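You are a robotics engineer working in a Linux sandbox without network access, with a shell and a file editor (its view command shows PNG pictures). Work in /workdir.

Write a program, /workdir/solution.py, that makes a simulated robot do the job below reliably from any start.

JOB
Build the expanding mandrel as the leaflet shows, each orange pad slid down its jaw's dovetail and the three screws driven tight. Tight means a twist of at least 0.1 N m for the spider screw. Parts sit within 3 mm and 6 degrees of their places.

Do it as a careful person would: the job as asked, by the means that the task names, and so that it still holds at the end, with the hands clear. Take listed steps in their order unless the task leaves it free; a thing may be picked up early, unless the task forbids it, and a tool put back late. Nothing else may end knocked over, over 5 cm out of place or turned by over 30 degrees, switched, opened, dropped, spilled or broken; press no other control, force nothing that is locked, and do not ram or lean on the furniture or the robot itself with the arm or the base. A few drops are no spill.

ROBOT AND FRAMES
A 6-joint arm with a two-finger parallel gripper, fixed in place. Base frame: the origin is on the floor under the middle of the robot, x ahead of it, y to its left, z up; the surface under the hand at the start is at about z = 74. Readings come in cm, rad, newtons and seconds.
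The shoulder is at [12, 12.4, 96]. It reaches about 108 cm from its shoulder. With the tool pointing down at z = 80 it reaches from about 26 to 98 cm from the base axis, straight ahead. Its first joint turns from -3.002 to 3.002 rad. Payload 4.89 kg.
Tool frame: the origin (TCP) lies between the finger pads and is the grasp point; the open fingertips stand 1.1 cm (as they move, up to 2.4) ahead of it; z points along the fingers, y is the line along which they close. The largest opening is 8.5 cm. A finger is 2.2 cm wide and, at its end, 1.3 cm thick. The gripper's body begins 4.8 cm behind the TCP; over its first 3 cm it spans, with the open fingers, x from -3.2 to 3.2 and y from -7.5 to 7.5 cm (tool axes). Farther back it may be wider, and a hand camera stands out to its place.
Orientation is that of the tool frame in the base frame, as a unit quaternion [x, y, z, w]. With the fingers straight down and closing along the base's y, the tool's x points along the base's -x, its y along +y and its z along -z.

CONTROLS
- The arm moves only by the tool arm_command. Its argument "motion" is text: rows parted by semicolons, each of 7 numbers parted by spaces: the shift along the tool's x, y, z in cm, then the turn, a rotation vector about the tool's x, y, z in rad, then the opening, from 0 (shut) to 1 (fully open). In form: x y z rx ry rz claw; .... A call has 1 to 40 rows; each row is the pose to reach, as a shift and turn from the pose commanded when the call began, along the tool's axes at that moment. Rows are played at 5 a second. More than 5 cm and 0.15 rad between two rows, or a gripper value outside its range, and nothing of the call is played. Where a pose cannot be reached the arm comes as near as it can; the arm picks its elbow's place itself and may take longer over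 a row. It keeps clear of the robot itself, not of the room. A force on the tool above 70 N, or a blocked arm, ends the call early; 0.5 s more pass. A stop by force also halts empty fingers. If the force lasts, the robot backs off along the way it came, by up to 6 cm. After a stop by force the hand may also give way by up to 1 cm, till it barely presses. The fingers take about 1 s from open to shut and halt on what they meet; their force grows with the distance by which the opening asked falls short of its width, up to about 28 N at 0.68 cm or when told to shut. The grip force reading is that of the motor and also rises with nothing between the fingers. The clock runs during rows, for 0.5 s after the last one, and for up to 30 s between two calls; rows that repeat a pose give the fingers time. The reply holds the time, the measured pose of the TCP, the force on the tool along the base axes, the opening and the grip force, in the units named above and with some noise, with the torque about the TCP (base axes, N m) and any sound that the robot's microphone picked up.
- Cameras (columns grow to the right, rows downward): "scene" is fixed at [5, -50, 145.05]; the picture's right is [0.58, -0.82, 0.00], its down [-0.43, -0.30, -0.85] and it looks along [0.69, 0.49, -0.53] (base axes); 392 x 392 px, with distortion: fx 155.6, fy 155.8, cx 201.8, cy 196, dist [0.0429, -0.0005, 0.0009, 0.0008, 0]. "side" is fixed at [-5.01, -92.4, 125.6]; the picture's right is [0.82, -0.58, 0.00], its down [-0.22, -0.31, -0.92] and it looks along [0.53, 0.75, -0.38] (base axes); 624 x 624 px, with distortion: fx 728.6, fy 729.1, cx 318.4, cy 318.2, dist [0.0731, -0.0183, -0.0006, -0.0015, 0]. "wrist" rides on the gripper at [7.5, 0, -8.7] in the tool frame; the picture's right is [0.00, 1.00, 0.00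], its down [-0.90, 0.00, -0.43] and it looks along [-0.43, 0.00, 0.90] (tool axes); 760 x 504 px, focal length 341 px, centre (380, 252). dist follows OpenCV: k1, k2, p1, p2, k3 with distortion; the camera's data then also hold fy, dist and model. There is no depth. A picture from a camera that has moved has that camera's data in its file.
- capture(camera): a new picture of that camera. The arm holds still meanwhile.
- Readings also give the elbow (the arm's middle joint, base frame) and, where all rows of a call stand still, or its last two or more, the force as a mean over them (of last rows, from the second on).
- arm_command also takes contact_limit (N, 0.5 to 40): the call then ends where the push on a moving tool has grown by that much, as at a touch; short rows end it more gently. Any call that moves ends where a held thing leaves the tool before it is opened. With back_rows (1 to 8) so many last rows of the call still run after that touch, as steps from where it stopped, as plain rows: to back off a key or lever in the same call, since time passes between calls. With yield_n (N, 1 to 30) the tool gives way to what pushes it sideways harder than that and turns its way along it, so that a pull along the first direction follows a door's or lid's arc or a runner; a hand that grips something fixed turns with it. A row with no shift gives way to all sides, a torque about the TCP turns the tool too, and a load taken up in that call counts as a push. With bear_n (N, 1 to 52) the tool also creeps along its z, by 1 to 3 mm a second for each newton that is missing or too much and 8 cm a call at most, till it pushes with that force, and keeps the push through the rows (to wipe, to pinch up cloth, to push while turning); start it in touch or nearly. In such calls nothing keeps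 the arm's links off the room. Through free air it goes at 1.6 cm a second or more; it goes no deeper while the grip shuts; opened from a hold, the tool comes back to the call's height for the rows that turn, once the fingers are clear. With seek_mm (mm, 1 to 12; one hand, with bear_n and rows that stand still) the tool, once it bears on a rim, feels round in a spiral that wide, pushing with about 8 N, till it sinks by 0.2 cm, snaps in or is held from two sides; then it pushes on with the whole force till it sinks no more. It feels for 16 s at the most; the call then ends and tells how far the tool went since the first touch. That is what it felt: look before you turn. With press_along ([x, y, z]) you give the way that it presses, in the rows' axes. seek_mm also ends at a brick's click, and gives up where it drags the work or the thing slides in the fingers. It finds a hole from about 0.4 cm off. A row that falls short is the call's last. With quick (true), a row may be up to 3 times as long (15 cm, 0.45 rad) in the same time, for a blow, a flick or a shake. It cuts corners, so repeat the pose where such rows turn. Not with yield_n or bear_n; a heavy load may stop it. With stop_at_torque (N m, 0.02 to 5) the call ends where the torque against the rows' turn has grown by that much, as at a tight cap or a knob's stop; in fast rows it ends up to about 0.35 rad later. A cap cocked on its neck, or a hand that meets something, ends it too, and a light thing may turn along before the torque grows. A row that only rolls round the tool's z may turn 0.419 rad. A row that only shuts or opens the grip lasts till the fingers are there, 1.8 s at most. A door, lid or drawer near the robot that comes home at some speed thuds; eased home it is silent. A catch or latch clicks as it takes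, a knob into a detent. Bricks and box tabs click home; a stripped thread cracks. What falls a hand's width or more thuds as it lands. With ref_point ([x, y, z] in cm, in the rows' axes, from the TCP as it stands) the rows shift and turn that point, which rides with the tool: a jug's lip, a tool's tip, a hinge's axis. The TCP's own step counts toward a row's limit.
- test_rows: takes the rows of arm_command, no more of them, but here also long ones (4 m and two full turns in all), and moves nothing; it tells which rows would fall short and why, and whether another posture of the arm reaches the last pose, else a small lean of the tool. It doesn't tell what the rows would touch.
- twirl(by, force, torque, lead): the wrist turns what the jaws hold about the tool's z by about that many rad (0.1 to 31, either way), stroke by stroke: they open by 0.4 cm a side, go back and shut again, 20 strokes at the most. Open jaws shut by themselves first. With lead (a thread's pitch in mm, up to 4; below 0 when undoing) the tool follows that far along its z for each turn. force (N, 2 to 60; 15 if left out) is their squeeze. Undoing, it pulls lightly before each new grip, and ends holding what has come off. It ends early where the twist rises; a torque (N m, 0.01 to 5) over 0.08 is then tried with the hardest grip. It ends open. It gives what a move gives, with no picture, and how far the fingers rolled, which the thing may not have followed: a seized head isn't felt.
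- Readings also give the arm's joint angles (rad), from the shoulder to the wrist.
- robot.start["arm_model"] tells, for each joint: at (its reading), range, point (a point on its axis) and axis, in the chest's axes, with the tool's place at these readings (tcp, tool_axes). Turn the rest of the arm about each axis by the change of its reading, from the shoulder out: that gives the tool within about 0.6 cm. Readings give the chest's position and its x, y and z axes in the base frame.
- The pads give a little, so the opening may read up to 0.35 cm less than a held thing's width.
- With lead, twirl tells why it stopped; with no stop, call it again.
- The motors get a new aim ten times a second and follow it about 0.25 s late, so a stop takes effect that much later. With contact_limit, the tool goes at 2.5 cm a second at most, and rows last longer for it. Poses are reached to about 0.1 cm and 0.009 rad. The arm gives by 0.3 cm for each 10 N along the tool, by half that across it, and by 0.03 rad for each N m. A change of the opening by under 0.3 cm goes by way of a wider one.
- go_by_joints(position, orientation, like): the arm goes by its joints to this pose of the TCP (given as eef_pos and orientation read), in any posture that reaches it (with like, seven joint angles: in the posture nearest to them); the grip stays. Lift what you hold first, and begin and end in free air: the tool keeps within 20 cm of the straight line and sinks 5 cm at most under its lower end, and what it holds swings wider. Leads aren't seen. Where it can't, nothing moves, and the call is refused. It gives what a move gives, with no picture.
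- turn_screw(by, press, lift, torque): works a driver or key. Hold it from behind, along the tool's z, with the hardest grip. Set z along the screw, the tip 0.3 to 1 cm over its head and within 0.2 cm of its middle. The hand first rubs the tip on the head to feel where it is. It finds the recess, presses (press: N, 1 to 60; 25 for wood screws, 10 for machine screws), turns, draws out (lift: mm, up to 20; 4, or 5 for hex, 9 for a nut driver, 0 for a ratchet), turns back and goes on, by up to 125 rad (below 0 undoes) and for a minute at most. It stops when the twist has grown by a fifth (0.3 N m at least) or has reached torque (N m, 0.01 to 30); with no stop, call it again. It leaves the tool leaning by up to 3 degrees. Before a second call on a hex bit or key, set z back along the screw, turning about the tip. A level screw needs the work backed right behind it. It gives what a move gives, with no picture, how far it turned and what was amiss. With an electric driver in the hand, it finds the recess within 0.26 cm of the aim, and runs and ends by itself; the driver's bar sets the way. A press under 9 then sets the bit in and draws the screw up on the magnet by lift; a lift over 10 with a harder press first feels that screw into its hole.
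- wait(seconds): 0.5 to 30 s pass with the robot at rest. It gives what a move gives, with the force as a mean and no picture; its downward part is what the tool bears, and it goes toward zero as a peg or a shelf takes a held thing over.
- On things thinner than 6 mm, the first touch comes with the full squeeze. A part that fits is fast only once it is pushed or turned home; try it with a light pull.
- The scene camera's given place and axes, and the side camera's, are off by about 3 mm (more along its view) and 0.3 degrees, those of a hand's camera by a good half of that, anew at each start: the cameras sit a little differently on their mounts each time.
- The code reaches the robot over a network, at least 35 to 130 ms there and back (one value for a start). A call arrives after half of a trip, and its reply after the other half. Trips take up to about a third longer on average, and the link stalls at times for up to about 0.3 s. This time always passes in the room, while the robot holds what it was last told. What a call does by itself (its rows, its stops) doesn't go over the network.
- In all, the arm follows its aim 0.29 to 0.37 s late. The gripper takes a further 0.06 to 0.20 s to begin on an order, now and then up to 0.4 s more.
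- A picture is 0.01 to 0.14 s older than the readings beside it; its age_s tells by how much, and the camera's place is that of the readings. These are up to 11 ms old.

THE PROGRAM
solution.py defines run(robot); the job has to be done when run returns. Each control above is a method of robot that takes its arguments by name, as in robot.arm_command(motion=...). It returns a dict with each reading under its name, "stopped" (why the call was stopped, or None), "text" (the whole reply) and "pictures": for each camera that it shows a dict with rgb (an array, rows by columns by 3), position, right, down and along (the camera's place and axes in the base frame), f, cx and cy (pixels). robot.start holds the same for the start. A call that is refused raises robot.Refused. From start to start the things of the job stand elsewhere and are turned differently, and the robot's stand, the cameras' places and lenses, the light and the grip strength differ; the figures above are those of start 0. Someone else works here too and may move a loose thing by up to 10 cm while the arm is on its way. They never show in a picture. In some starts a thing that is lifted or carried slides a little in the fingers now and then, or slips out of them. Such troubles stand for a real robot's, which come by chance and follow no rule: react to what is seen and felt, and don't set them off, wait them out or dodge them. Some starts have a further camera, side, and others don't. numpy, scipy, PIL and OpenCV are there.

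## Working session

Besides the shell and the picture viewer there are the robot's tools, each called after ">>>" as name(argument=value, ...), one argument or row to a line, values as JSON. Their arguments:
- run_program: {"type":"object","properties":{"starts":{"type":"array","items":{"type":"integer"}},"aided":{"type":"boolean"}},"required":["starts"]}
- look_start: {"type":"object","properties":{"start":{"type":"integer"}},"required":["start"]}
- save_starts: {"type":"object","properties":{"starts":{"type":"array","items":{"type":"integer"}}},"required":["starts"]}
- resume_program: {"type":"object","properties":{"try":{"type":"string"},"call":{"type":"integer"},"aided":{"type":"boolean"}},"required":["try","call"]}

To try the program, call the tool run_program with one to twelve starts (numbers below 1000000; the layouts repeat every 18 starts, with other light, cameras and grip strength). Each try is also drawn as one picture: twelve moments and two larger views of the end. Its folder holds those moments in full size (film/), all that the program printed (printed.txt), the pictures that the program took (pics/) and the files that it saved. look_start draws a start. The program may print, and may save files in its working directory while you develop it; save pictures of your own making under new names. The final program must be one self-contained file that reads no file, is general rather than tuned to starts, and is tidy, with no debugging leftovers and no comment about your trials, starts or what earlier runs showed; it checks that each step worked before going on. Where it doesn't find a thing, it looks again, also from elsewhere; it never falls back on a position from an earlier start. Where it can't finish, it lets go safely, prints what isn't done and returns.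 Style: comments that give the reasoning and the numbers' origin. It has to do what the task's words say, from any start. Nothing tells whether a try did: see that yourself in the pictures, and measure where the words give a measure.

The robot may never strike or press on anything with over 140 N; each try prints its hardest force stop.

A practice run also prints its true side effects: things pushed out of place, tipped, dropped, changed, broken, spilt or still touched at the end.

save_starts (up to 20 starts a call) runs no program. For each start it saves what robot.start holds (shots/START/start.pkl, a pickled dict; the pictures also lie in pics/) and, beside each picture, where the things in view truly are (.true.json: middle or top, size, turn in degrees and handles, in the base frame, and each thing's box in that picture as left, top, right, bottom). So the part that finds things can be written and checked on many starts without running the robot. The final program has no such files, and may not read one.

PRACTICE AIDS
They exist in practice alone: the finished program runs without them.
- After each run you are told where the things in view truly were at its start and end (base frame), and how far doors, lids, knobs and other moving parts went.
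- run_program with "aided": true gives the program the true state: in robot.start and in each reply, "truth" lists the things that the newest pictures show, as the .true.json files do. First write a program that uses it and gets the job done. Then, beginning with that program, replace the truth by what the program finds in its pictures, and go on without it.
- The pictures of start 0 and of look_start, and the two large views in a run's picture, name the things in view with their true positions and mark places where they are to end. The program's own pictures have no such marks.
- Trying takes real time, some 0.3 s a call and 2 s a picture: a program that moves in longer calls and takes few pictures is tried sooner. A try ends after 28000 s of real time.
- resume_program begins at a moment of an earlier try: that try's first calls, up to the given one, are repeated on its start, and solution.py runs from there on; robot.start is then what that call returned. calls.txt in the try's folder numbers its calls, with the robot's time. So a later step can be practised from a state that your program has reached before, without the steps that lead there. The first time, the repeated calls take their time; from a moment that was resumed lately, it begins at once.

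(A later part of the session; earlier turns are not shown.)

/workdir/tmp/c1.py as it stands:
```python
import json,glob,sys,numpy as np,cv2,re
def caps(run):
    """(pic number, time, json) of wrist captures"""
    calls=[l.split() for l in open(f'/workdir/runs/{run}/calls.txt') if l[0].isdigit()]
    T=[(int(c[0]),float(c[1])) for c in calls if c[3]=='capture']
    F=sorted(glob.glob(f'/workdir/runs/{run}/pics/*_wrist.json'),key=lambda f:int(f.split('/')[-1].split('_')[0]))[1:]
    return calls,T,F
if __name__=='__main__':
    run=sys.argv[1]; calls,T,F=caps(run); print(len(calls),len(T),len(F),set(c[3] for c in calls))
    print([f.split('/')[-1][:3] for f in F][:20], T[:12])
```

>>> run_program(
  starts=[1026,1027,1028,1029,1030,1031,1032,1033,1034,1035,1036,1037],
)

```text
start 1026: the program ran to its end; ended at 1261 s after 584 calls; force stops 0; side effects: none; picture: runs/039_start1026/film.png
truly, at the start (base frame, cm): mandrel jaw middle [62.1, -6.8, 76.1], turned 103.0 degrees; orange rubber pad middle [40.0, 8.4, 75.7], turned 31.0 degrees; mandrel jaw middle [40.7, -27.0, 76.1], turned 172.0 degrees; orange rubber pad middle [55.1, -2.5, 75.7], turned 75.0 degrees; mandrel jaw middle [50.9, -51.8, 76.1], turned -58.0 degrees; orange rubber pad middle [39.7, 26.3, 75.7], turned 118.0 degrees; mandrel jaw middle [38.5, -6.4, 76.1], turned 158.0 degrees; orange rubber pad middle [50.5, 3.5, 75.7], turned -75.0 degrees; mandrel jaw middle [58.8, -41.4, 76.1], turned 122.0 degrees; orange rubber pad middle [46.7, 9.6, 75.7], turned -1.0 degrees; mandrel jaw middle [48.9, -42.9, 76.1], turned 83.0 degrees; orange rubber pad middle [56.7, 10.4, 75.7], turned -132.0 degrees; green return spring middle [46.7, -1.3, 74.9], turned 112.0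 degrees; white spreader cone middle [68.8, 1.8, 76.0], turned 140.0 degrees; blue retaining spider middle [53.9, 24.3, 74.9], turned 46.0 degrees; spider screw middle [58.7, -28.2, 74.9], turned 167.0 degrees
truly, at the end (base frame, cm): mandrel jaw middle [48.8, -9.0, 78.7], turned 90.0 degrees; orange rubber pad middle [56.5, -19.7, 79.1], turned -30.0 degrees; mandrel jaw middle [43.2, -18.6, 78.7], turned -150.0 degrees; orange rubber pad middle [48.8, -6.6, 79.1], turned 90.0 degrees; mandrel jaw middle [48.8, -21.9, 78.7], turned -90.0 degrees; orange rubber pad middle [48.8, -24.3, 79.1], turned -91.0 degrees; mandrel jaw middle [43.3, -12.1, 78.7], turned 150.0 degrees; orange rubber pad middle [41.1, -10.8, 79.1], turned 150.0 degrees; mandrel jaw middle [54.4, -12.2, 78.7], turned 30.0 degrees; orange rubber pad middle [56.5, -10.9, 79.1], turned 30.0 degrees; mandrel jaw middle [54.4, -18.5, 78.7], turned -30.0 degrees; orange rubber pad middle [41.1, -19.8, 79.1], turned -151.0 degrees; green return spring middle [48.9, -15.3, 77.5], turned 90.0 degrees; white spreader cone middle [48.9, -15.4, 80.4], turned 108.0 degrees; blue retaining spider middle [49.8, -16.9, 83.4], turned 30.0 degrees; spider screw middle [52.4, -9.3, 82.6], turned -150.0 degrees
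The mandrel is built, its screws tight.

start 1027: the program ran to its end; ended at 1167 s after 496 calls; force stops 0; side effects: none; picture: runs/039_start1027/film.png
truly, at the start (base frame, cm): mandrel jaw middle [73.1, 17.1, 76.1], turned -112.0 degrees; orange rubber pad middle [47.5, 17.9, 75.7], turned -44.0 degrees; mandrel jaw middle [81.4, 22.7, 76.1], turned -134.0 degrees; orange rubber pad middle [38.0, 29.5, 75.7], turned 158.0 degrees; mandrel jaw middle [92.3, -9.0, 76.1], turned 126.0 degrees; orange rubber pad middle [40.0, 41.6, 75.7], turned -107.0 degrees; mandrel jaw middle [70.7, 4.0, 76.1], turned -53.0 degrees; orange rubber pad middle [41.4, 52.7, 75.7], turned -149.0 degrees; mandrel jaw middle [80.5, -0.1, 76.1], turned -158.0 degrees; orange rubber pad middle [64.4, 39.9, 75.7], turned -5.0 degrees; mandrel jaw middle [56.6, 5.3, 76.1], turned -23.0 degrees; orange rubber pad middle [27.0, 45.0, 75.7], turned 49.0 degrees; green return spring middle [47.5, 29.5, 74.9], turned -77.0 degrees; white spreader cone middle [51.4, 41.7, 76.0], turned -55.0 degrees; blue retaining spider middle [57.5, 60.7, 74.9], turned 89.0 degrees; spider screw middle [87.0, 22.9, 74.9], turned -64.0 degrees
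truly, at the end (base frame, cm): mandrel jaw middle [65.0, 14.1, 78.7], turned -45.0 degrees; orange rubber pad middle [66.8, 12.3, 79.1], turned -46.0 degrees; mandrel jaw middle [66.7, 20.3, 78.7], turned 15.0 degrees; orange rubber pad middle [54.1, 25.1, 79.1], turned 135.0 degrees; mandrel jaw middle [62.1, 25.0, 78.7], turned 75.0 degrees; orange rubber pad middle [51.9, 16.3, 79.1], turned -165.0 degrees; mandrel jaw middle [54.2, 17.0, 78.7], turned -165.0 degrees; orange rubber pad middle [58.1, 10.0, 79.1], turned -106.0 degrees; mandrel jaw middle [55.9, 23.3, 78.7], turned 135.0 degrees; orange rubber pad middle [62.8, 27.3, 79.1], turned 75.0 degrees; mandrel jaw middle [58.8, 12.5, 78.7], turned -105.0 degrees; orange rubber pad middle [69.2, 21.0, 79.1], turned 15.0 degrees; green return spring middle [60.4, 18.7, 77.5], turned -92.0 degrees; white spreader cone middle [60.5, 18.6, 80.4], turned -69.0 degrees; blue retaining spider middle [62.1, 18.2, 83.4], turned 75.0 degrees; spider screw middle [67.2, 16.9, 82.6], turned -130.0 degrees
The mandrel is built, its screws tight.

start 1028: the program ran to its end; ended at 2034 s after 966 calls; force stops 0; side effects: none; picture: runs/039_start1028/film.png
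truly, at the start (base frame, cm): mandrel jaw middle [62.5, 21.8, 76.1], turned 105.0 degrees; orange rubber pad middle [33.5, 54.4, 75.7], turned -152.0 degrees; mandrel jaw middle [89.1, 20.4, 76.1], turned 167.0 degrees; orange rubber pad middle [40.3, 45.1, 75.7], turned -142.0 degrees; mandrel jaw middle [80.1, 21.2, 76.1], turned 153.0 degrees; orange rubber pad middle [51.6, 51.0, 75.7], turned -18.0 degrees; mandrel jaw middle [80.7, 27.9, 76.1], turned 37.0 degrees; orange rubber pad middle [56.4, 62.7, 75.7], turned -98.0 degrees; mandrel jaw middle [82.3, 14.1, 76.1], turned -75.0 degrees; orange rubber pad middle [53.7, 28.8, 75.7], turned -88.0 degrees; mandrel jaw middle [103.2, 14.9, 76.1], turned -144.0 degrees; orange rubber pad middle [46.6, 55.4, 75.7], turned 170.0 degrees; green return spring middle [69.2, 49.9, 74.9], turned -40.0 degrees; white spreader cone middle [60.9, 47.4, 76.0], turned -179.0 degrees; blue retaining spider middle [56.5, 79.1, 74.9], turned -164.0 degrees; spider screw middle [70.2, 67.3, 74.9], turned -165.0 degrees
truly, at the end (base frame, cm): mandrel jaw middle [60.8, 38.2, 78.7], turned 135.0 degrees; orange rubber pad middle [74.1, 36.0, 79.1], turned 15.0 degrees; mandrel jaw middle [63.7, 27.5, 78.7], turned -105.0 degrees; orange rubber pad middle [56.8, 31.4, 79.1], turned -165.0 degrees; mandrel jaw middle [71.6, 35.3, 78.7], turned 15.0 degrees; orange rubber pad middle [67.7, 42.4, 79.1], turned 75.0 degrees; mandrel jaw middle [67.1, 40.0, 78.7], turned 75.0 degrees; orange rubber pad middle [63.1, 25.1, 79.1], turned -104.0 degrees; mandrel jaw middle [69.9, 29.1, 78.7], turned -46.0 degrees; orange rubber pad middle [71.6, 27.3, 79.1], turned -46.0 degrees; mandrel jaw middle [59.2, 32.0, 78.7], turned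 -165.0 degrees; orange rubber pad middle [59.0, 40.0, 79.1], turned 135.0 degrees; green return spring middle [65.3, 33.6, 77.5], turned -47.0 degrees; white spreader cone middle [65.4, 33.6, 80.4], turned 167.0 degrees; blue retaining spider middle [64.9, 35.4, 83.4], turned -166.0 degrees; spider screw middle [60.5, 28.7, 82.6], turned 116.0 degrees
The mandrel is built, its screws tight.

start 1029: the program ran to its end; ended at 1242 s after 561 calls; force stops 0; side effects: none; picture: runs/039_start1029/film.png
truly, at the start (base frame, cm): mandrel jaw middle [87.4, 2.2, 76.1], turned 161.0 degrees; orange rubber pad middle [60.8, 41.0, 75.7], turned -12.0 degrees; mandrel jaw middle [70.8, 12.2, 76.1], turned -171.0 degrees; orange rubber pad middle [40.8, 38.5, 75.7], turned 172.0 degrees; mandrel jaw middle [72.5, 27.2, 76.1], turned -176.0 degrees; orange rubber pad middle [47.2, 31.3, 75.7], turned -156.0 degrees; mandrel jaw middle [62.9, 11.7, 76.1], turned 123.0 degrees; orange rubber pad middle [49.6, 38.9, 75.7], turned -42.0 degrees; mandrel jaw middle [56.9, 14.9, 76.1], turned 109.0 degrees; orange rubber pad middle [45.4, 52.6, 75.7], turned 14.0 degrees; mandrel jaw middle [83.3, 12.1, 76.1], turned -40.0 degrees; orange rubber pad middle [55.3, 41.4, 75.7], turned -169.0 degrees; green return spring middle [56.5, 66.0, 74.9], turned 146.0 degrees; white spreader cone middle [59.4, 52.8, 76.0], turned -44.0 degrees; blue retaining spider middle [33.5, 58.3, 74.9], turned 172.0 degrees; spider screw middle [49.9, 26.0, 74.9], turned 52.0 degrees
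truly, at the end (base frame, cm): mandrel jaw middle [66.7, 30.4, 78.7], turned 15.0 degrees; orange rubber pad middle [66.8, 22.4, 79.1], turned -45.0 degrees; mandrel jaw middle [65.0, 24.1, 78.7], turned -45.0 degrees; orange rubber pad middle [62.8, 37.4, 79.1], turned 74.0 degrees; mandrel jaw middle [54.2, 27.0, 78.7], turned -165.0 degrees; orange rubber pad middle [51.8, 26.4, 79.1], turned -165.0 degrees; mandrel jaw middle [58.8, 22.5, 78.7], turned -105.0 degrees; orange rubber pad middle [54.2, 35.1, 79.1], turned 134.0 degrees; mandrel jaw middle [55.9, 33.3, 78.7], turned 134.0 degrees; orange rubber pad middle [69.0, 31.0, 79.1], turned 15.0 degrees; mandrel jaw middle [62.1, 34.9, 78.7], turned 75.0 degrees; orange rubber pad middle [58.2, 20.1, 79.1], turned -105.0 degrees; green return spring middle [60.4, 28.7, 77.5], turned 126.0 degrees; white spreader cone middle [60.5, 28.7, 80.4], turned -58.0 degrees; blue retaining spider middle [62.2, 28.3, 83.4], turned 75.0 degrees; spider screw middle [55.5, 23.7, 82.6], turned -33.0 degrees
The mandrel is built, its screws tight.

start 1030: the program ran to its end; ended at 1136 s after 544 calls; force stops 0; side effects: none; picture: runs/039_start1030/film.png
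truly, at the start (base frame, cm): mandrel jaw middle [81.6, 0.2, 76.1], turned -44.0 degrees; orange rubber pad middle [62.5, 5.7, 75.7], turned 167.0 degrees; mandrel jaw middle [89.2, -3.6, 76.1], turned 73.0 degrees; orange rubber pad middle [30.5, 34.6, 75.7], turned -122.0 degrees; mandrel jaw middle [69.8, 4.5, 76.1], turned -98.0 degrees; orange rubber pad middle [41.7, 22.9, 75.7], turned 95.0 degrees; mandrel jaw middle [75.2, 17.4, 76.1], turned 54.0 degrees; orange rubber pad middle [63.6, 42.3, 75.7], turned 5.0 degrees; mandrel jaw middle [75.0, 3.4, 76.1], turned -111.0 degrees; orange rubber pad middle [31.6, 43.3, 75.7], turned -153.0 degrees; mandrel jaw middle [78.5, -11.5, 76.1], turned 24.0 degrees; orange rubber pad middle [56.6, 52.3, 75.7], turned 173.0 degrees; green return spring middle [50.7, 29.1, 74.9], turned 91.0 degrees; white spreader cone middle [51.6, 40.2, 76.0], turned -59.0 degrees; blue retaining spider middle [45.1, 56.2, 74.9], turned 175.0 degrees; spider screw middle [53.5, 9.4, 74.9], turned 121.0 degrees
truly, at the end (base frame, cm): mandrel jaw middle [66.6, 20.4, 78.7], turned 15.0 degrees; orange rubber pad middle [69.0, 21.1, 79.1], turned 15.0 degrees; mandrel jaw middle [54.1, 17.1, 78.7], turned -165.0 degrees; orange rubber pad middle [58.0, 10.2, 79.1], turned -105.0 degrees; mandrel jaw middle [64.9, 14.2, 78.7], turned -45.0 degrees; orange rubber pad middle [54.2, 24.9, 79.1], turned 135.0 degrees; mandrel jaw middle [62.0, 25.0, 78.7], turned 75.0 degrees; orange rubber pad middle [66.6, 12.4, 79.1], turned -45.0 degrees; mandrel jaw middle [58.7, 12.5, 78.7], turned -105.0 degrees; orange rubber pad middle [51.7, 16.4, 79.1], turned -165.0 degrees; mandrel jaw middle [56.0, 23.2, 78.7], turned 135.0 degrees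; orange rubber pad middle [62.6, 27.4, 79.1], turned 75.0 degrees; green return spring middle [60.4, 18.6, 77.5], turned 72.0 degrees; white spreader cone middle [60.4, 18.7, 80.4], turned -79.0 degrees; blue retaining spider middle [59.9, 20.4, 83.4], turned -165.0 degrees; spider screw middle [55.5, 13.8, 82.6], turned 61.0 degrees
The mandrel is built, its screws tight.

start 1031: the program ran to its end; ended at 2135 s after 880 calls; force stops 0; side effects: none; picture: runs/039_start1031/film.png
truly, at the start (base frame, cm): mandrel jaw middle [93.7, 18.6, 76.1], turned 109.0 degrees; orange rubber pad middle [31.8, 47.6, 75.7], turned -177.0 degrees; mandrel jaw middle [74.1, 31.7, 76.1], turned -157.0 degrees; orange rubber pad middle [45.6, 42.1, 75.7], turned 28.0 degrees; mandrel jaw middle [64.2, 13.5, 76.1], turned -43.0 degrees; orange rubber pad middle [25.7, 63.5, 75.7], turned -74.0 degrees; mandrel jaw middle [94.3, 6.9, 76.1], turned -158.0 degrees; orange rubber pad middle [60.2, 20.9, 75.7], turned 23.0 degrees; mandrel jaw middle [80.3, -2.3, 76.1], turned 108.0 degrees; orange rubber pad middle [46.7, 35.1, 75.7], turned -78.0 degrees; mandrel jaw middle [83.8, 14.7, 76.1], turned -26.0 degrees; orange rubber pad middle [55.2, 69.1, 75.7], turned -41.0 degrees; green return spring middle [70.8, 16.6, 74.9], turned -142.0 degrees; white spreader cone middle [56.3, 55.3, 76.0], turned -23.0 degrees; blue retaining spider middle [41.4, 75.2, 74.9], turned 95.0 degrees; spider screw middle [36.3, 51.7, 74.9], turned -60.0 degrees
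truly, at the end (base frame, cm): mandrel jaw middle [55.9, 38.3, 78.7], turned 135.0 degrees; orange rubber pad middle [62.8, 42.3, 79.1], turned 75.0 degrees; mandrel jaw middle [65.0, 29.2, 78.7], turned -45.0 degrees; orange rubber pad middle [54.2, 40.0, 79.1], turned 135.0 degrees; mandrel jaw middle [58.7, 27.5, 78.7], turned -105.0 degrees; orange rubber pad middle [69.1, 35.9, 79.1], turned 15.0 degrees; mandrel jaw middle [66.7, 35.4, 78.7], turned 15.0 degrees; orange rubber pad middle [52.0, 31.4, 79.1], turned -165.0 degrees; mandrel jaw middle [62.1, 40.0, 78.7], turned 75.0 degrees; orange rubber pad middle [58.1, 25.0, 79.1], turned -105.0 degrees; mandrel jaw middle [54.3, 32.0, 78.7], turned -165.0 degrees; orange rubber pad middle [66.8, 27.4, 79.1], turned -45.0 degrees; green return spring middle [60.6, 33.7, 77.5], turned -159.0 degrees; white spreader cone middle [60.4, 33.7, 80.4], turned -39.0 degrees; blue retaining spider middle [62.1, 33.3, 83.4], turned 75.0 degrees; spider screw middle [67.2, 31.9, 82.6], turned -132.0 degrees
The mandrel is built, its screws tight.

start 1032: the program ran to its end; ended at 1299 s after 573 calls; force stops 0; side effects: none; picture: runs/039_start1032/film.png
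truly, at the start (base frame, cm): mandrel jaw middle [85.9, 10.8, 76.1], turned -129.0 degrees; orange rubber pad middle [54.4, 32.3, 75.7], turned 17.0 degrees; mandrel jaw middle [77.3, 8.7, 76.1], turned 162.0 degrees; orange rubber pad middle [65.1, 56.6, 75.7], turned -175.0 degrees; mandrel jaw middle [85.2, 26.2, 76.1], turned 124.0 degrees; orange rubber pad middle [52.8, 41.6, 75.7], turned -13.0 degrees; mandrel jaw middle [95.8, -8.4, 76.1], turned -72.0 degrees; orange rubber pad middle [81.2, 18.6, 75.7], turned -5.0 degrees; mandrel jaw middle [85.7, -1.8, 76.1], turned 42.0 degrees; orange rubber pad middle [45.5, 38.7, 75.7], turned -68.0 degrees; mandrel jaw middle [93.2, 0.8, 76.1], turned -101.0 degrees; orange rubber pad middle [58.6, 20.4, 75.7], turned 133.0 degrees; green return spring middle [85.8, 17.5, 74.9], turned 127.0 degrees; white spreader cone middle [67.4, 41.8, 76.0], turned -56.0 degrees; blue retaining spider middle [51.1, 52.8, 74.9], turned -180.0 degrees; spider screw middle [61.4, 51.5, 74.9], turned 123.0 degrees
truly, at the end (base frame, cm): mandrel jaw middle [68.8, 17.5, 78.7], turned -105.0 degrees; orange rubber pad middle [64.3, 30.0, 79.1], turned 135.0 degrees; mandrel jaw middle [66.0, 28.2, 78.7], turned 135.0 degrees; orange rubber pad middle [72.8, 32.5, 79.1], turned 75.0 degrees; mandrel jaw middle [72.1, 30.0, 78.7], turned 75.0 degrees; orange rubber pad middle [62.0, 21.4, 79.1], turned -165.0 degrees; mandrel jaw middle [64.3, 22.1, 78.7], turned -165.0 degrees; orange rubber pad middle [76.8, 17.5, 79.1], turned -45.0 degrees; mandrel jaw middle [75.0, 19.2, 78.7], turned -45.0 degrees; orange rubber pad middle [68.3, 15.1, 79.1], turned -105.0 degrees; mandrel jaw middle [76.7, 25.4, 78.7], turned 15.0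 degrees; orange rubber pad middle [79.1, 26.0, 79.1], turned 15.0 degrees; green return spring middle [70.4, 23.6, 77.5], turned 145.0 degrees; white spreader cone middle [70.5, 23.8, 80.4], turned -72.0 degrees; blue retaining spider middle [70.0, 25.5, 83.4], turned -165.0 degrees; spider screw middle [68.6, 30.5, 82.6], turned 47.0 degrees
The mandrel is built, its screws tight.

start 1033: the program ran to its end; ended at 1183 s after 560 calls; force stops 0; side effects: none; picture: runs/039_start1033/film.png
truly, at the start (base frame, cm): mandrel jaw middle [99.1, 3.2, 76.1], turned -99.0 degrees; orange rubber pad middle [67.4, 5.7, 75.7], turned -25.0 degrees; mandrel jaw middle [100.4, -5.4, 76.1], turned -26.0 degrees; orange rubber pad middle [54.0, 25.9, 75.7], turned -71.0 degrees; mandrel jaw middle [82.3, -5.9, 76.1], turned 72.0 degrees; orange rubber pad middle [52.5, 33.3, 75.7], turned 53.0 degrees; mandrel jaw middle [95.9, 22.8, 76.1], turned -75.0 degrees; orange rubber pad middle [53.7, 20.3, 75.7], turned 1.0 degrees; mandrel jaw middle [84.9, 20.9, 76.1], turned 180.0 degrees; orange rubber pad middle [34.9, 43.7, 75.7], turned -27.0 degrees; mandrel jaw middle [76.7, 2.8, 76.1], turned 115.0 degrees; orange rubber pad middle [55.1, 47.9, 75.7], turned -9.0 degrees; green return spring middle [44.9, 34.1, 74.9], turned -28.0 degrees; white spreader cone middle [72.7, 44.2, 76.0], turned 1.0 degrees; blue retaining spider middle [43.9, 56.5, 74.9], turned -97.0 degrees; spider screw middle [76.2, 28.2, 74.4], turned -74.0 degrees
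truly, at the end (base frame, cm): mandrel jaw middle [75.0, 14.1, 78.7], turned -45.0 degrees; orange rubber pad middle [76.7, 12.3, 79.1], turned -45.0 degrees; mandrel jaw middle [76.7, 20.4, 78.7], turned 15.0 degrees; orange rubber pad middle [61.6, 16.4, 79.1], turned -165.0 degrees; mandrel jaw middle [72.0, 25.0, 78.7], turned 75.0 degrees; orange rubber pad middle [72.6, 27.4, 79.1], turned 75.0 degrees; mandrel jaw middle [68.7, 12.5, 78.7], turned -105.0 degrees; orange rubber pad middle [64.0, 25.1, 79.1], turned 135.0 degrees; mandrel jaw middle [64.1, 17.1, 78.7], turned -165.0 degrees; orange rubber pad middle [68.0, 10.0, 79.1], turned -105.0 degrees; mandrel jaw middle [65.8, 23.3, 78.7], turned 135.0 degrees; orange rubber pad middle [79.1, 21.0, 79.1], turned 16.0 degrees; green return spring middle [70.3, 18.7, 77.5], turned -41.0 degrees; white spreader cone middle [70.4, 18.7, 80.4], turned -15.0 degrees; blue retaining spider middle [69.9, 20.4, 83.4], turned -165.0 degrees; spider screw middle [77.2, 16.9, 82.6], turned -131.0 degrees
The mandrel is built, its screws tight.

start 1034: the program ran to its end; ended at 1112 s after 537 calls; force stops 0; side effects: none; picture: runs/039_start1034/film.png
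truly, at the start (base frame, cm): mandrel jaw middle [74.6, 4.2, 76.1], turned -82.0 degrees; orange rubber pad middle [55.1, 18.0, 75.7], turned -104.0 degrees; mandrel jaw middle [81.9, 0.1, 76.1], turned 32.0 degrees; orange rubber pad middle [36.8, 50.0, 75.7], turned 25.0 degrees; mandrel jaw middle [92.8, 11.2, 76.1], turned -130.0 degrees; orange rubber pad middle [45.1, 36.3, 75.7], turned -107.0 degrees; mandrel jaw middle [73.9, 26.8, 76.1], turned 146.0 degrees; orange rubber pad middle [35.8, 36.7, 75.7], turned -19.0 degrees; mandrel jaw middle [68.0, 13.9, 76.1], turned 14.0 degrees; orange rubber pad middle [44.7, 45.1, 75.7], turned 42.0 degrees; mandrel jaw middle [61.3, 12.9, 76.1], turned -75.0 degrees; orange rubber pad middle [33.8, 60.8, 75.7], turned 6.0 degrees; green return spring middle [74.4, 15.3, 74.9], turned -16.0 degrees; white spreader cone middle [56.5, 48.3, 76.0], turned -35.0 degrees; blue retaining spider middle [51.7, 65.7, 74.9], turned -96.0 degrees; spider screw middle [65.3, 42.8, 74.9], turned -99.0 degrees
truly, at the end (base frame, cm): mandrel jaw middle [65.0, 24.2, 78.7], turned -45.0 degrees; orange rubber pad middle [58.1, 20.0, 79.1], turned -105.0 degrees; mandrel jaw middle [54.3, 27.1, 78.7], turned -165.0 degrees; orange rubber pad middle [69.0, 31.0, 79.1], turned 15.0 degrees; mandrel jaw middle [66.6, 30.4, 78.7], turned 15.0 degrees; orange rubber pad middle [54.0, 35.1, 79.1], turned 135.0 degrees; mandrel jaw middle [55.9, 33.3, 78.7], turned 135.0 degrees; orange rubber pad middle [52.0, 26.5, 79.1], turned -165.0 degrees; mandrel jaw middle [62.1, 34.9, 78.7], turned 75.0 degrees; orange rubber pad middle [62.8, 37.3, 79.1], turned 75.0 degrees; mandrel jaw middle [58.8, 22.4, 78.7], turned -105.0 degrees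; orange rubber pad middle [66.8, 22.5, 79.1], turned -44.0 degrees; green return spring middle [60.5, 28.7, 77.5], turned 2.0 degrees; white spreader cone middle [60.4, 28.7, 80.4], turned -46.0 degrees; blue retaining spider middle [59.1, 27.4, 83.4], turned -45.0 degrees; spider screw middle [67.2, 26.9, 82.6], turned -162.0 degrees
The mandrel is built, its screws tight.

start 1035: the program ran to its end; ended at 1209 s after 603 calls; force stops 0; side effects: none; picture: runs/039_start1035/film.png
truly, at the start (base frame, cm): mandrel jaw middle [90.2, 9.0, 76.1], turned -31.0 degrees; orange rubber pad middle [50.7, 25.6, 75.7], turned -99.0 degrees; mandrel jaw middle [79.4, 2.0, 76.1], turned -9.0 degrees; orange rubber pad middle [29.6, 51.5, 75.7], turned -1.0 degrees; mandrel jaw middle [86.5, -2.0, 76.1], turned 178.0 degrees; orange rubber pad middle [33.2, 43.9, 75.7], turned -59.0 degrees; mandrel jaw middle [77.6, 21.8, 76.1], turned 66.0 degrees; orange rubber pad middle [52.3, 36.4, 75.7], turned -147.0 degrees; mandrel jaw middle [81.7, 14.1, 76.1], turned -58.0 degrees; orange rubber pad middle [41.8, 39.6, 75.7], turned 1.0 degrees; mandrel jaw middle [100.3, 3.9, 76.1], turned 77.0 degrees; orange rubber pad middle [41.9, 33.7, 75.7], turned -75.0 degrees; green return spring middle [67.7, 12.7, 74.9], turned -139.0 degrees; white spreader cone middle [64.5, 51.6, 76.0], turned 90.0 degrees; blue retaining spider middle [46.8, 54.8, 74.9], turned 86.0 degrees; spider screw middle [60.0, 40.0, 74.9], turned 100.0 degrees
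truly, at the end (base frame, cm): mandrel jaw middle [63.7, 17.6, 78.7], turned -105.0 degrees; orange rubber pad middle [56.8, 21.4, 79.1], turned -165.0 degrees; mandrel jaw middle [59.3, 22.1, 78.7], turned -165.0 degrees; orange rubber pad middle [74.0, 26.0, 79.1], turned 15.0 degrees; mandrel jaw middle [60.9, 28.3, 78.7], turned 135.0 degrees; orange rubber pad middle [67.7, 32.5, 79.1], turned 75.0 degrees; mandrel jaw middle [71.6, 25.4, 78.7], turned 15.0 degrees; orange rubber pad middle [59.1, 30.1, 79.1], turned 135.0 degrees; mandrel jaw middle [70.0, 19.2, 78.7], turned -45.0 degrees; orange rubber pad middle [71.8, 17.5, 79.1], turned -45.0 degrees; mandrel jaw middle [67.1, 30.0, 78.7], turned 75.0 degrees; orange rubber pad middle [63.0, 15.3, 79.1], turned -104.0 degrees; green return spring middle [65.5, 23.7, 77.5], turned -118.0 degrees; white spreader cone middle [65.5, 23.7, 80.4], turned 72.0 degrees; blue retaining spider middle [67.2, 23.3, 83.4], turned 75.0 degrees; spider screw middle [63.6, 30.5, 82.6], turned 30.0 degrees
The mandrel is built, its screws tight.

start 1036: the program ran to its end; ended at 1272 s after 613 calls; force stops 0; side effects: none; picture: runs/039_start1036/film.png
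truly, at the start (base frame, cm): mandrel jaw middle [34.6, -64.8, 76.1], turned 118.0 degrees; orange rubber pad middle [32.2, -24.2, 75.7], turned 156.0 degrees; mandrel jaw middle [37.3, -56.8, 76.1], turned 82.0 degrees; orange rubber pad middle [40.4, -5.0, 75.7], turned -79.0 degrees; mandrel jaw middle [65.6, -54.5, 76.1], turned -152.0 degrees; orange rubber pad middle [46.5, 1.2, 75.7], turned -81.0 degrees; mandrel jaw middle [51.1, -40.7, 76.1], turned 171.0 degrees; orange rubber pad middle [50.0, -20.2, 75.7], turned 43.0 degrees; mandrel jaw middle [42.6, -47.5, 76.1], turned 177.0 degrees; orange rubber pad middle [34.1, -12.8, 75.7], turned 120.0 degrees; mandrel jaw middle [46.3, -63.2, 76.1], turned -157.0 degrees; orange rubber pad middle [55.9, -22.7, 75.7], turned -46.0 degrees; green return spring middle [61.3, -5.3, 74.9], turned 134.0 degrees; white spreader cone middle [53.8, -11.0, 76.0], turned -90.0 degrees; blue retaining spider middle [67.0, 8.4, 74.9], turned 130.0 degrees; spider screw middle [60.9, -40.5, 74.9], turned 168.0 degrees
truly, at the end (base frame, cm): mandrel jaw middle [47.4, -32.8, 78.7], turned -30.0 degrees; orange rubber pad middle [34.0, -25.1, 79.1], turned 150.0 degrees; mandrel jaw middle [41.8, -23.2, 78.7], turned 89.0 degrees; orange rubber pad middle [34.0, -34.0, 79.1], turned -151.0 degrees; mandrel jaw middle [47.4, -26.3, 78.7], turned 30.0 degrees; orange rubber pad middle [41.8, -38.5, 79.1], turned -89.0 degrees; mandrel jaw middle [41.8, -36.0, 78.7], turned -90.0 degrees; orange rubber pad middle [49.7, -25.0, 79.1], turned 30.0 degrees; mandrel jaw middle [36.2, -32.7, 78.7], turned -150.0 degrees; orange rubber pad middle [41.9, -20.7, 79.1], turned 89.0 degrees; mandrel jaw middle [36.2, -26.3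, 78.7], turned 150.0 degrees; orange rubber pad middle [49.5, -34.0, 79.1], turned -30.0 degrees; green return spring middle [41.9, -29.6, 77.5], turned 99.0 degrees; white spreader cone middle [41.8, -29.5, 80.4], turned -120.0 degrees; blue retaining spider middle [42.7, -31.0, 83.4], turned 30.0 degrees; spider screw middle [45.3, -23.4, 82.6], turned 113.0 degrees
The mandrel is built, its screws tight.

start 1037: the program ran to its end; ended at 1310 s after 567 calls; force stops 0; side effects: none; picture: runs/039_start1037/film.png
truly, at the start (base frame, cm): mandrel jaw middle [85.6, 15.4, 76.1], turned 0.0 degrees; orange rubber pad middle [51.4, 35.7, 75.7], turned -176.0 degrees; mandrel jaw middle [75.5, 15.5, 76.1], turned 154.0 degrees; orange rubber pad middle [59.7, 48.9, 75.7], turned 58.0 degrees; mandrel jaw middle [93.6, 11.5, 76.1], turned -95.0 degrees; orange rubber pad middle [47.4, 41.9, 75.7], turned 36.0 degrees; mandrel jaw middle [83.5, 22.2, 76.1], turned 123.0 degrees; orange rubber pad middle [48.6, 53.4, 75.7], turned -107.0 degrees; mandrel jaw middle [80.8, 32.1, 76.1], turned 121.0 degrees; orange rubber pad middle [33.8, 48.6, 75.7], turned 68.0 degrees; mandrel jaw middle [81.9, 8.5, 76.1], turned -53.0 degrees; orange rubber pad middle [39.0, 42.9, 75.7], turned -122.0 degrees; green return spring middle [50.5, 63.1, 74.9], turned -128.0 degrees; white spreader cone middle [65.9, 64.6, 76.0], turned 20.0 degrees; blue retaining spider middle [39.0, 66.9, 74.9], turned -72.0 degrees; spider screw middle [66.9, 22.3, 74.9], turned 116.0 degrees
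truly, at the end (base frame, cm): mandrel jaw middle [71.6, 35.4, 78.7], turned 15.0 degrees; orange rubber pad middle [56.8, 31.4, 79.1], turned -165.0 degrees; mandrel jaw middle [63.8, 27.5, 78.7], turned -105.0 degrees; orange rubber pad middle [67.8, 42.4, 79.1], turned 74.0 degrees; mandrel jaw middle [70.0, 29.1, 78.7], turned -45.0 degrees; orange rubber pad middle [59.2, 40.0, 79.1], turned 135.0 degrees; mandrel jaw middle [60.9, 38.2, 78.7], turned 134.0 degrees; orange rubber pad middle [63.2, 25.0, 79.1], turned -106.0 degrees; mandrel jaw middle [67.1, 39.9, 78.7], turned 75.0 degrees; orange rubber pad middle [73.9, 36.1, 79.1], turned 15.0 degrees; mandrel jaw middle [59.3, 32.1, 78.7], turned -165.0 degrees; orange rubber pad middle [71.8, 27.4, 79.1], turned -45.0 degrees; green return spring middle [65.4, 33.8, 77.5], turned -168.0 degrees; white spreader cone middle [65.5, 33.7, 80.4], turned 5.0 degrees; blue retaining spider middle [65.0, 35.4, 83.4], turned -166.0 degrees; spider screw middle [60.5, 28.7, 82.6], turned 72.0 degrees
The mandrel is built, its screws tight.
```

```bash
cd /workdir && cmp solution.py tmp/solution_039.py && echo same && ls runs | tail -15 && for r in 1028 1031; do echo == $r; cat runs/039_start$r/printed.txt; ls runs/039_start$r; wc -l runs/039_start$r/calls.txt; done
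```

```text
same
038_start266
038_start267
038_start268
039_start1026
039_start1027
039_start1028
039_start1029
039_start1030
039_start1031
039_start1032
039_start1033
039_start1034
039_start1035
039_start1036
039_start1037
== 1028
The mandrel is built, its screws tight.
calls.txt
film
film.png
pics
printed.txt
solution.py
966 runs/039_start1028/calls.txt
== 1031
The mandrel is built, its screws tight.
calls.txt
film
film.png
pics
printed.txt
solution.py
880 runs/039_start1031/calls.txt
```

View /workdir/runs/039_start1028/film.png

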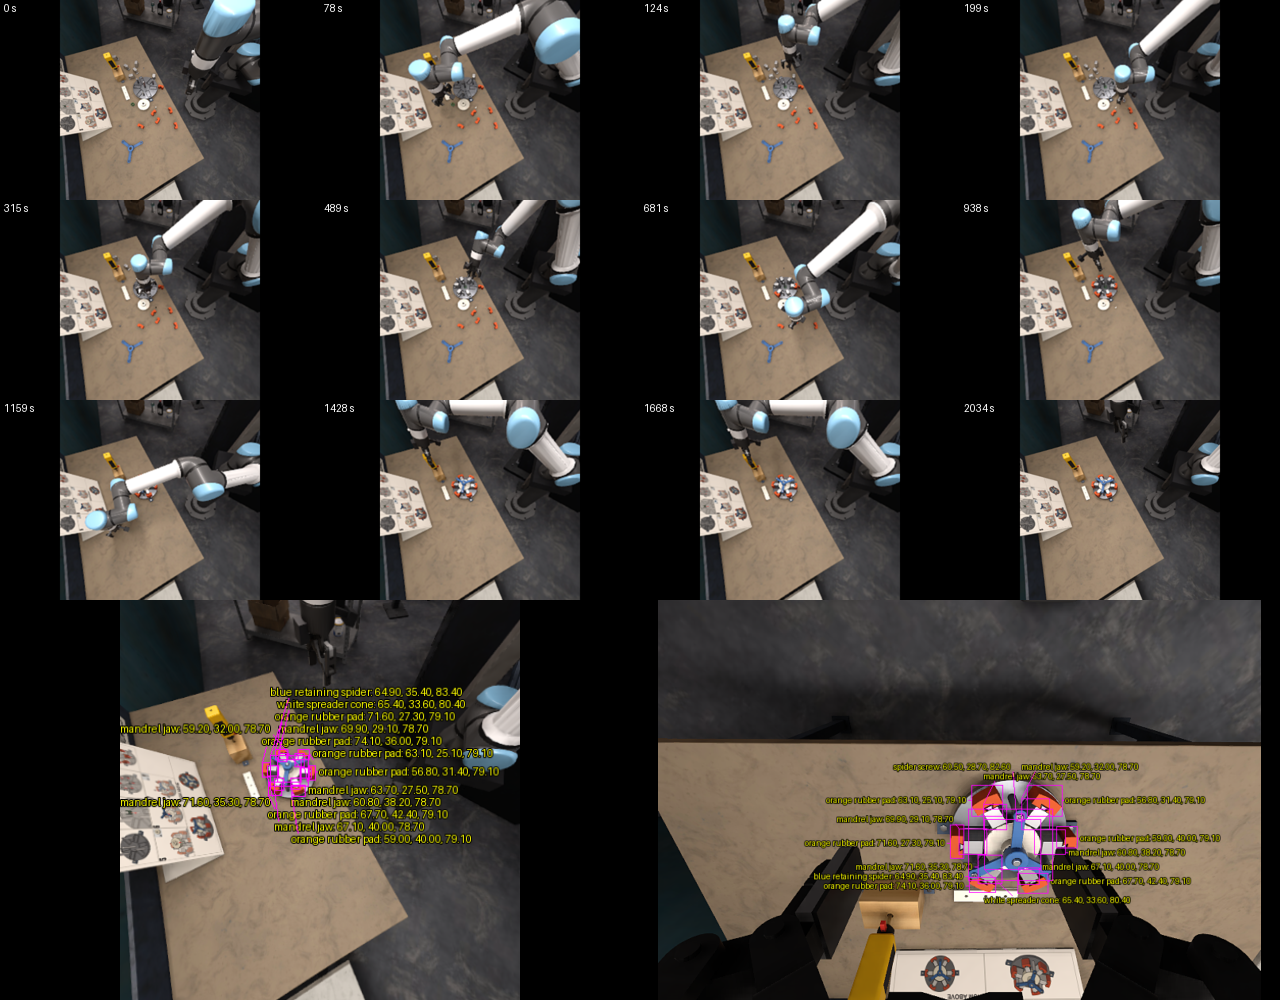

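```bash
cd /workdir && cat tmp/c2.py; ls runs/039_start1028/film | head -30; ls runs/039_start1028/pics | tail -8; head -5 runs/039_start1028/calls.txt | cut -c1-250; for r in $(seq 1026 1037); do echo "$r: turn_screw $(grep -c turn_screw runs/039_start$r/calls.txt) left: $(grep -ci 'left the\|leaves\|slip\|thud' runs/039_start$r/calls.txt)"; done
```

```text
from c1 import *
run,t0,t1=sys.argv[1],float(sys.argv[2]),float(sys.argv[3]); calls,T,F=caps(run); prev=0; o=[]
for k,((n,t),f) in enumerate(zip(T,F)):
    if t0<=t<=t1:
        j=json.load(open(f)); p=np.array(j['position']); a=np.array(j['along']); hit=p+a*(80-p[2])/a[2]
        o.append(f"{k}@{t:.0f}+{n-prev-1}({hit[0]:.0f},{hit[1]:.0f},h{p[2]:.0f})")
    prev=n
print(' '.join(o))
if len(sys.argv)>4:
    ims=[cv2.putText(cv2.resize(cv2.imread(F[int(k)][:-4]+'png'),(456,302),interpolation=cv2.INTER_AREA),k,(5,20),0,.7,(0,255,255),2) for k in sys.argv[4:]]
    ims+=[ims[0]*0]*(-len(ims)%3); cv2.imwrite('a.png',np.vstack([np.hstack(ims[i:i+3]) for i in range(0,len(ims),3)]))
00_0s.png
01_78s.png
02_124s.png
03_199s.png
04_315s.png
05_489s.png
06_681s.png
07_938s.png
08_1159s.png
09_1428s.png
10_1668s.png
11_2034s.png
856_wrist.json
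856_wrist.png
888_wrist.json
888_wrist.png
923_wrist.json
923_wrist.png
955_wrist.json
955_wrist.png
1 4.5 s arm_command
2 8.7 s arm_command
3 8.8 s capture
4 11.8 s arm_command
5 11.9 s capture
1026: turn_screw 0 left: 0
1027: turn_screw 0 left: 0
1028: turn_screw 0 left: 0
1029: turn_screw 0 left: 0
1030: turn_screw 0 left: 0
1031: turn_screw 0 left: 0
1032: turn_screw 0 left: 0
1033: turn_screw 0 left: 0
1034: turn_screw 0 left: 0
1035: turn_screw 0 left: 0
1036: turn_screw 0 left: 0
1037: turn_screw 0 left: 0
```

```bash
cd /workdir && grep -n turn_screw runs/039_start1028/calls.txt | cut -c1-220; echo; grep -n turn_screw runs/039_start1031/calls.txt | cut -c1-220; echo; grep -n turn_screw runs/039_start1026/calls.txt | cut -c1-220
```

```text
(no output)
```

```bash
cd /workdir && cat tmp/c1.py; awk '{print $4}' runs/039_start1028/calls.txt | sort | uniq -c; cat src/60_job.py | sed -n 1,200p
```

```text
import json,glob,sys,numpy as np,cv2,re
def caps(run):
    """(pic number, time, json) of wrist captures"""
    calls=[l.split() for l in open(f'/workdir/runs/{run}/calls.txt') if l[0].isdigit()]
    T=[(int(c[0]),float(c[1])) for c in calls if c[3]=='capture']
    F=sorted(glob.glob(f'/workdir/runs/{run}/pics/*_wrist.json'),key=lambda f:int(f.split('/')[-1].split('_')[0]))[1:]
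    return calls,T,F
if __name__=='__main__':
    run=sys.argv[1]; calls,T,F=caps(run); print(len(calls),len(T),len(F),set(c[3] for c in calls))
    print([f.split('/')[-1][:3] for f in F][:20], T[:12])
    873 arm_command
     93 capture
# ---------------------------------------------------------------------------------------------
# The job
# ---------------------------------------------------------------------------------------------

SPRING_DROP = 0.8  # the spring is let go this high, or the gripper's palm would meet the spindle
# For each kind: how far over its seat it first meets anything, and how far over its seat it may
# be let go. Spring and cone slide down the spindle by themselves once they are well onto it.
SEATING = {'spring': (SPINDLE - PLATE - SPRING_DROP, 3.0), 'jaw': (RIM - PLATE, 0.25),
           'pad': (3.4, 1.7), 'cone': (6.3, 3.0), 'spider': (SPINDLE - POST, 0.3),
           'screw': (0.8, 0.3), 'driver': (HOLDER - 0.5, 1.5)}
# Shifts in a part's own x and y by which it feels for an opening; the fits have 0.1 cm of play.
NUDGES = np.array([(0, 0), (0.12, 0), (-0.12, 0), (0, 0.1), (0, -0.1),
                   (0.24, 0), (-0.24, 0), (0, 0.2), (0, -0.2)])
# Where the bit feels for a screw's recess, which takes it from within 0.18 cm.
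PROBES = np.vstack([0 * UP, circle(0.15, 0, sides=4), 0 * UP, circle(0.3, 0, sides=6), 0 * UP])
PUSH = 8.0  # overcomes the friction of a sliding fit; from 10 N on a part tips in the fingers
PAD_OFFSET = 2.55  # from a jaw's middle to its pad's, with the groove clear of the rail's top
SCREW_SET = POST - 0.18  # height of the tip of a screw that is set into its hole
BIT_HOME = POST + EYE + 0.02  # height of the bit's tip in a screw that is tight
HEAD_TOP = 0.9  # how far over BIT_HOME the bit is when it rests on top of a started screw
TALLEST_PART = 4.3

# A picture of the base, with the tool's pose and opening and the parts that were then fitted.
Record = namedtuple('Record', 'picture tool opening fitted')


def seat(kind, place):
    """Where a part ends that is let go at a place."""
    return shifted(place, -SPRING_DROP * (kind == 'spring') * UP)


class Job:
    def __init__(self, robot):
        self.robot, self.arm, self.world = robot, Arm(robot), World()
        self.lens = robot.start['pictures']['wrist']
        self.mount = inverse(self.arm.tool) @ camera_pose(self.lens)
        self.mount_error, self.tint = np.zeros(6), None
        self.held = None  # the Grasp of what is in the hand
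        self.driver_home = None  # the driver's pose in its block
        self.slack = dict.fromkeys(range(3), HEAD_TOP)  # by post: the heads that are not yet down
        self.records = []
        self.astray = 0  # how often yet to look on the base for a part that went astray
        self.vain_searches = 0  # of the bench, one after another

    # ---- Moving and looking -----------------------------------------------------------------

    def airspace(self):
        """Paths stay over the height of a part, as one may have been moved out of sight."""
        return Room(self.arm, self.world.things(), TABLE + TALLEST_PART)

    def hand(self):
        """The hand's opening, and what it holds."""
        return (self.arm.gap, self.held.held) if self.held else (self.arm.opening, None)

    def go(self, goal):
        """Travel to a pose. False, with no move, if there is no free path."""
        corners = self.airspace().route(self.arm.aim, goal, *self.hand())
        if corners is not None:
            self.arm.travel(corners)
        return corners is not None

    def hover(self, tool):
        return self.airspace().hover(tool, *self.hand())

    def withdraw(self):
        """Straight up, till the hand is clear of everything."""
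        if self.airspace().clearance(self.arm.aim, *self.hand()) < 1:
            if not self.arm.rise(self.hover(self.arm.aim)[2, 3] - self.arm.aim[2, 3]):
                raise Stopped(self.arm.reply['stopped'] or 'out of reach')

    def free_pixels(self, gap):
        hand = Thing('hand', pose(), shape=hand_shape(round(min(gap, FULLY_OPEN), 1)))
        return Camera(self.lens, self.mount).unhidden(hand)

    def picture(self):
        picture = self.robot.capture(camera='wrist')['pictures']['wrist']
        if self.tint is None:
            self.tint = find_bench(picture)[0]
        return View(picture, self.tint, self.free_pixels(self.arm.gap), self.mount_error)

    def look(self, points, reach, shun, but=()):
        """A picture of the points from about `reach` cm, and from another side than those shunned.

        The side that it takes is added to `shun`.
        """
        self.withdraw()
        room, things, free = self.airspace(), self.world.things(but), self.free_pixels(self.arm.gap)
        facing, options = tool_angles(self.arm.aim)[0], []
        veers = np.arange(-5, 7) * np.pi / 6
        for veer, pitch, farther in product(veers, (0, 0.35, 0.7), (1, 1.3, 1.7)):
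            camera = pose(axes=tool_axes(facing + veer, pitch)) @ self.mount
            ray = camera[:3, :3] @ unit(np.array([0, -0.12, 1]))  # a little over the fingers
            camera[:3, 3] = points.mean(0) - farther * reach * ray
            tool = camera @ inverse(self.mount)
            if self.arm.posture(tool) is not None:
                seen = Camera(self.lens, camera, free).shows(points)
                seen[seen] = ~hidden(things, camera[:3, 3], points[seen])
                # A thing stands out best against the bare bench.
                backed = hidden(things, camera[:3, 3], 1.3 * points[seen] - 0.3 * camera[:3, 3])
                cost = (0.15 * abs(veer) + pitch + 1.5 * farther
                        - (4 * seen.sum() - 0.7 * backed.sum()) / len(points))
                cost += 2 * sum(abs(wrap(facing + veer - yaw)) < 1.3 for yaw in shun)
                options.append((cost, tool))
        for _, tool in sorted(options, key=lambda option: option[0]):
            if min(room.clearance(tool, gap) for gap in (0, 4, FULLY_OPEN)) > 1.2 and self.go(tool):
                shun.append(tool_angles(tool)[0])
                return self.picture()
        return None

    def look_at(self, thing, shun, farther=1.0):
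        points = apply(thing.pose, thing.shape.skeleton)
        upper = points[points[:, 2] > thing.middle[2] - 0.5]
        reach = farther * max(21, 2.8 * thing.shape.radius)  # 21 cm: 16 px to the cm
        return self.look(upper[::len(upper) // 60 + 1], reach, shun, [thing])

    def record(self, view):
        self.records.append(
            Record(view.picture, self.arm.aim, self.arm.opening, list(self.world.fitted)))

    # ---- Finding things ---------------------------------------------------------------------

    def scan(self, veer, bearing):
        """Pictures from high over the bench: from a bearing to its left end, then to its right.

        The camera looks ahead, so the arm goes only where it has seen the bench go on.
        """
        arm, world, views = self.arm, self.world, []
        height, radii = TABLE + 44, np.arange(30, 121, 5.0)  # well over the driver and the leaflet
        arm.rise(height - arm.aim[2, 3])
        for side in (1, -1):
            for bearing in bearing + side * 0.45 * np.arange(7):
                line = np.array([arm.tool_at(bearing, r, TABLE, 0, 0)[:3, 3] for r in radii])
                bench = radii[on_map(world.inset, line) > 0]
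                radius = np.clip(np.median(np.r_[bench, 66]), 48, 74)
                tool = arm.tool_at(bearing, radius, height, bearing - side * veer, -0.1)
                if views and (len(bench) < 5 or bench.min() > 80 or arm.posture(tool) is None):
                    bearing -= side * 0.45
                    break
                arm.travel([tool])
                views.append(self.picture())
                world.map_bench(views[-1])
        return views

    def find_fixtures(self):
        """Find base, driver and leaflet, and calibrate the camera on the base."""
        world, views = self.world, []
        bearing = self.arm.stance(pose(find_bench(self.robot.start['pictures']['scene'])[1]))[0]
        finders = {'base': world.add_base, 'driver': world.add_holder, 'leaflet': world.add_leaflet}
        for veer in (1.7, 2.5, 1.0):
            views += self.scan(veer, bearing)
            if all(name in world.fixed or find(views) for name, find in finders.items()):
                break
        else:
            unseen = next(name for name in finders if name not in world.fixed)
            raise Failure(f'the {unseen} is not to be seen')
        # From opposite sides an error of the mount shifts the base opposite ways.
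        base, shun, close = world.fixed['base'], [], []
        for view in filter(None, (self.look_at(base, shun, far) for far in (1.0, 0.75, 1.0, 0.75))):
            close.append(view)
            self.record(view)
        plate, others = Thing('plate', base.pose), [world.fixed['driver']]
        error = calibrate(close + views, plate, others, self.mount_error)
        base.pose = plate.pose
        world.turn_base(close)
        self.mount_error = calibrate(close + views, base, others, error)
        for view in close + self.measure_holder():
            world.see(view)

    def measure_holder(self):
        """Close pictures of the driver's block from two sides; the bit stands in its middle."""
        holder, driver, shun = self.world.fixed['holder'], self.world.fixed['driver'], []
        views = [view for view in (self.look_at(holder, shun, 1.2) for _ in range(2)) if view]
        others = self.world.things([holder])
        if not views or [fit(views, holder, reach, others) for reach in (2.0, 0.8)][-1] < 0.4:
            raise Failure("the driver's block can't be made out")
        driver.pose = shifted(holder.pose, 0.5 * UP)
        turn_driver(views, driver, 2)
        self.driver_home = driver.pose
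        return views

    def search_bench(self, kinds, focus):
        """Look at stretches not yet seen well, nearest the focus first, till nothing is missing."""
        world = self.world
        self.withdraw()
        self.arm.opening = FULLY_OPEN  # open fingers hide least
        within = cell_distances(self.arm.shoulder) < 108  # the arm's reach
        nearness = np.exp(-cell_distances(focus) / 25)
        # Two passes, each with its px to the cm and the narrowest strip of cells that counts.
        for sight, width in ((7.5, 2), (11, 1)):
            shun = []
            for _ in range(30):
                if not set(kinds) & set(world.missing()):
                    return
                is_open = within & (world.inset > 1) & (world.room_left() > 0.8)
                unseen = is_open & (world.sight < sight)
                worth = cv2.GaussianBlur(np.float32(opened(unseen, width)), (0, 0), 7)
                worth = worth * nearness * unseen
                if worth.max() < 1e-3:
                    break
                away = cell_distances(CELLS.reshape(-1, 3)[worth.argmax()])
```

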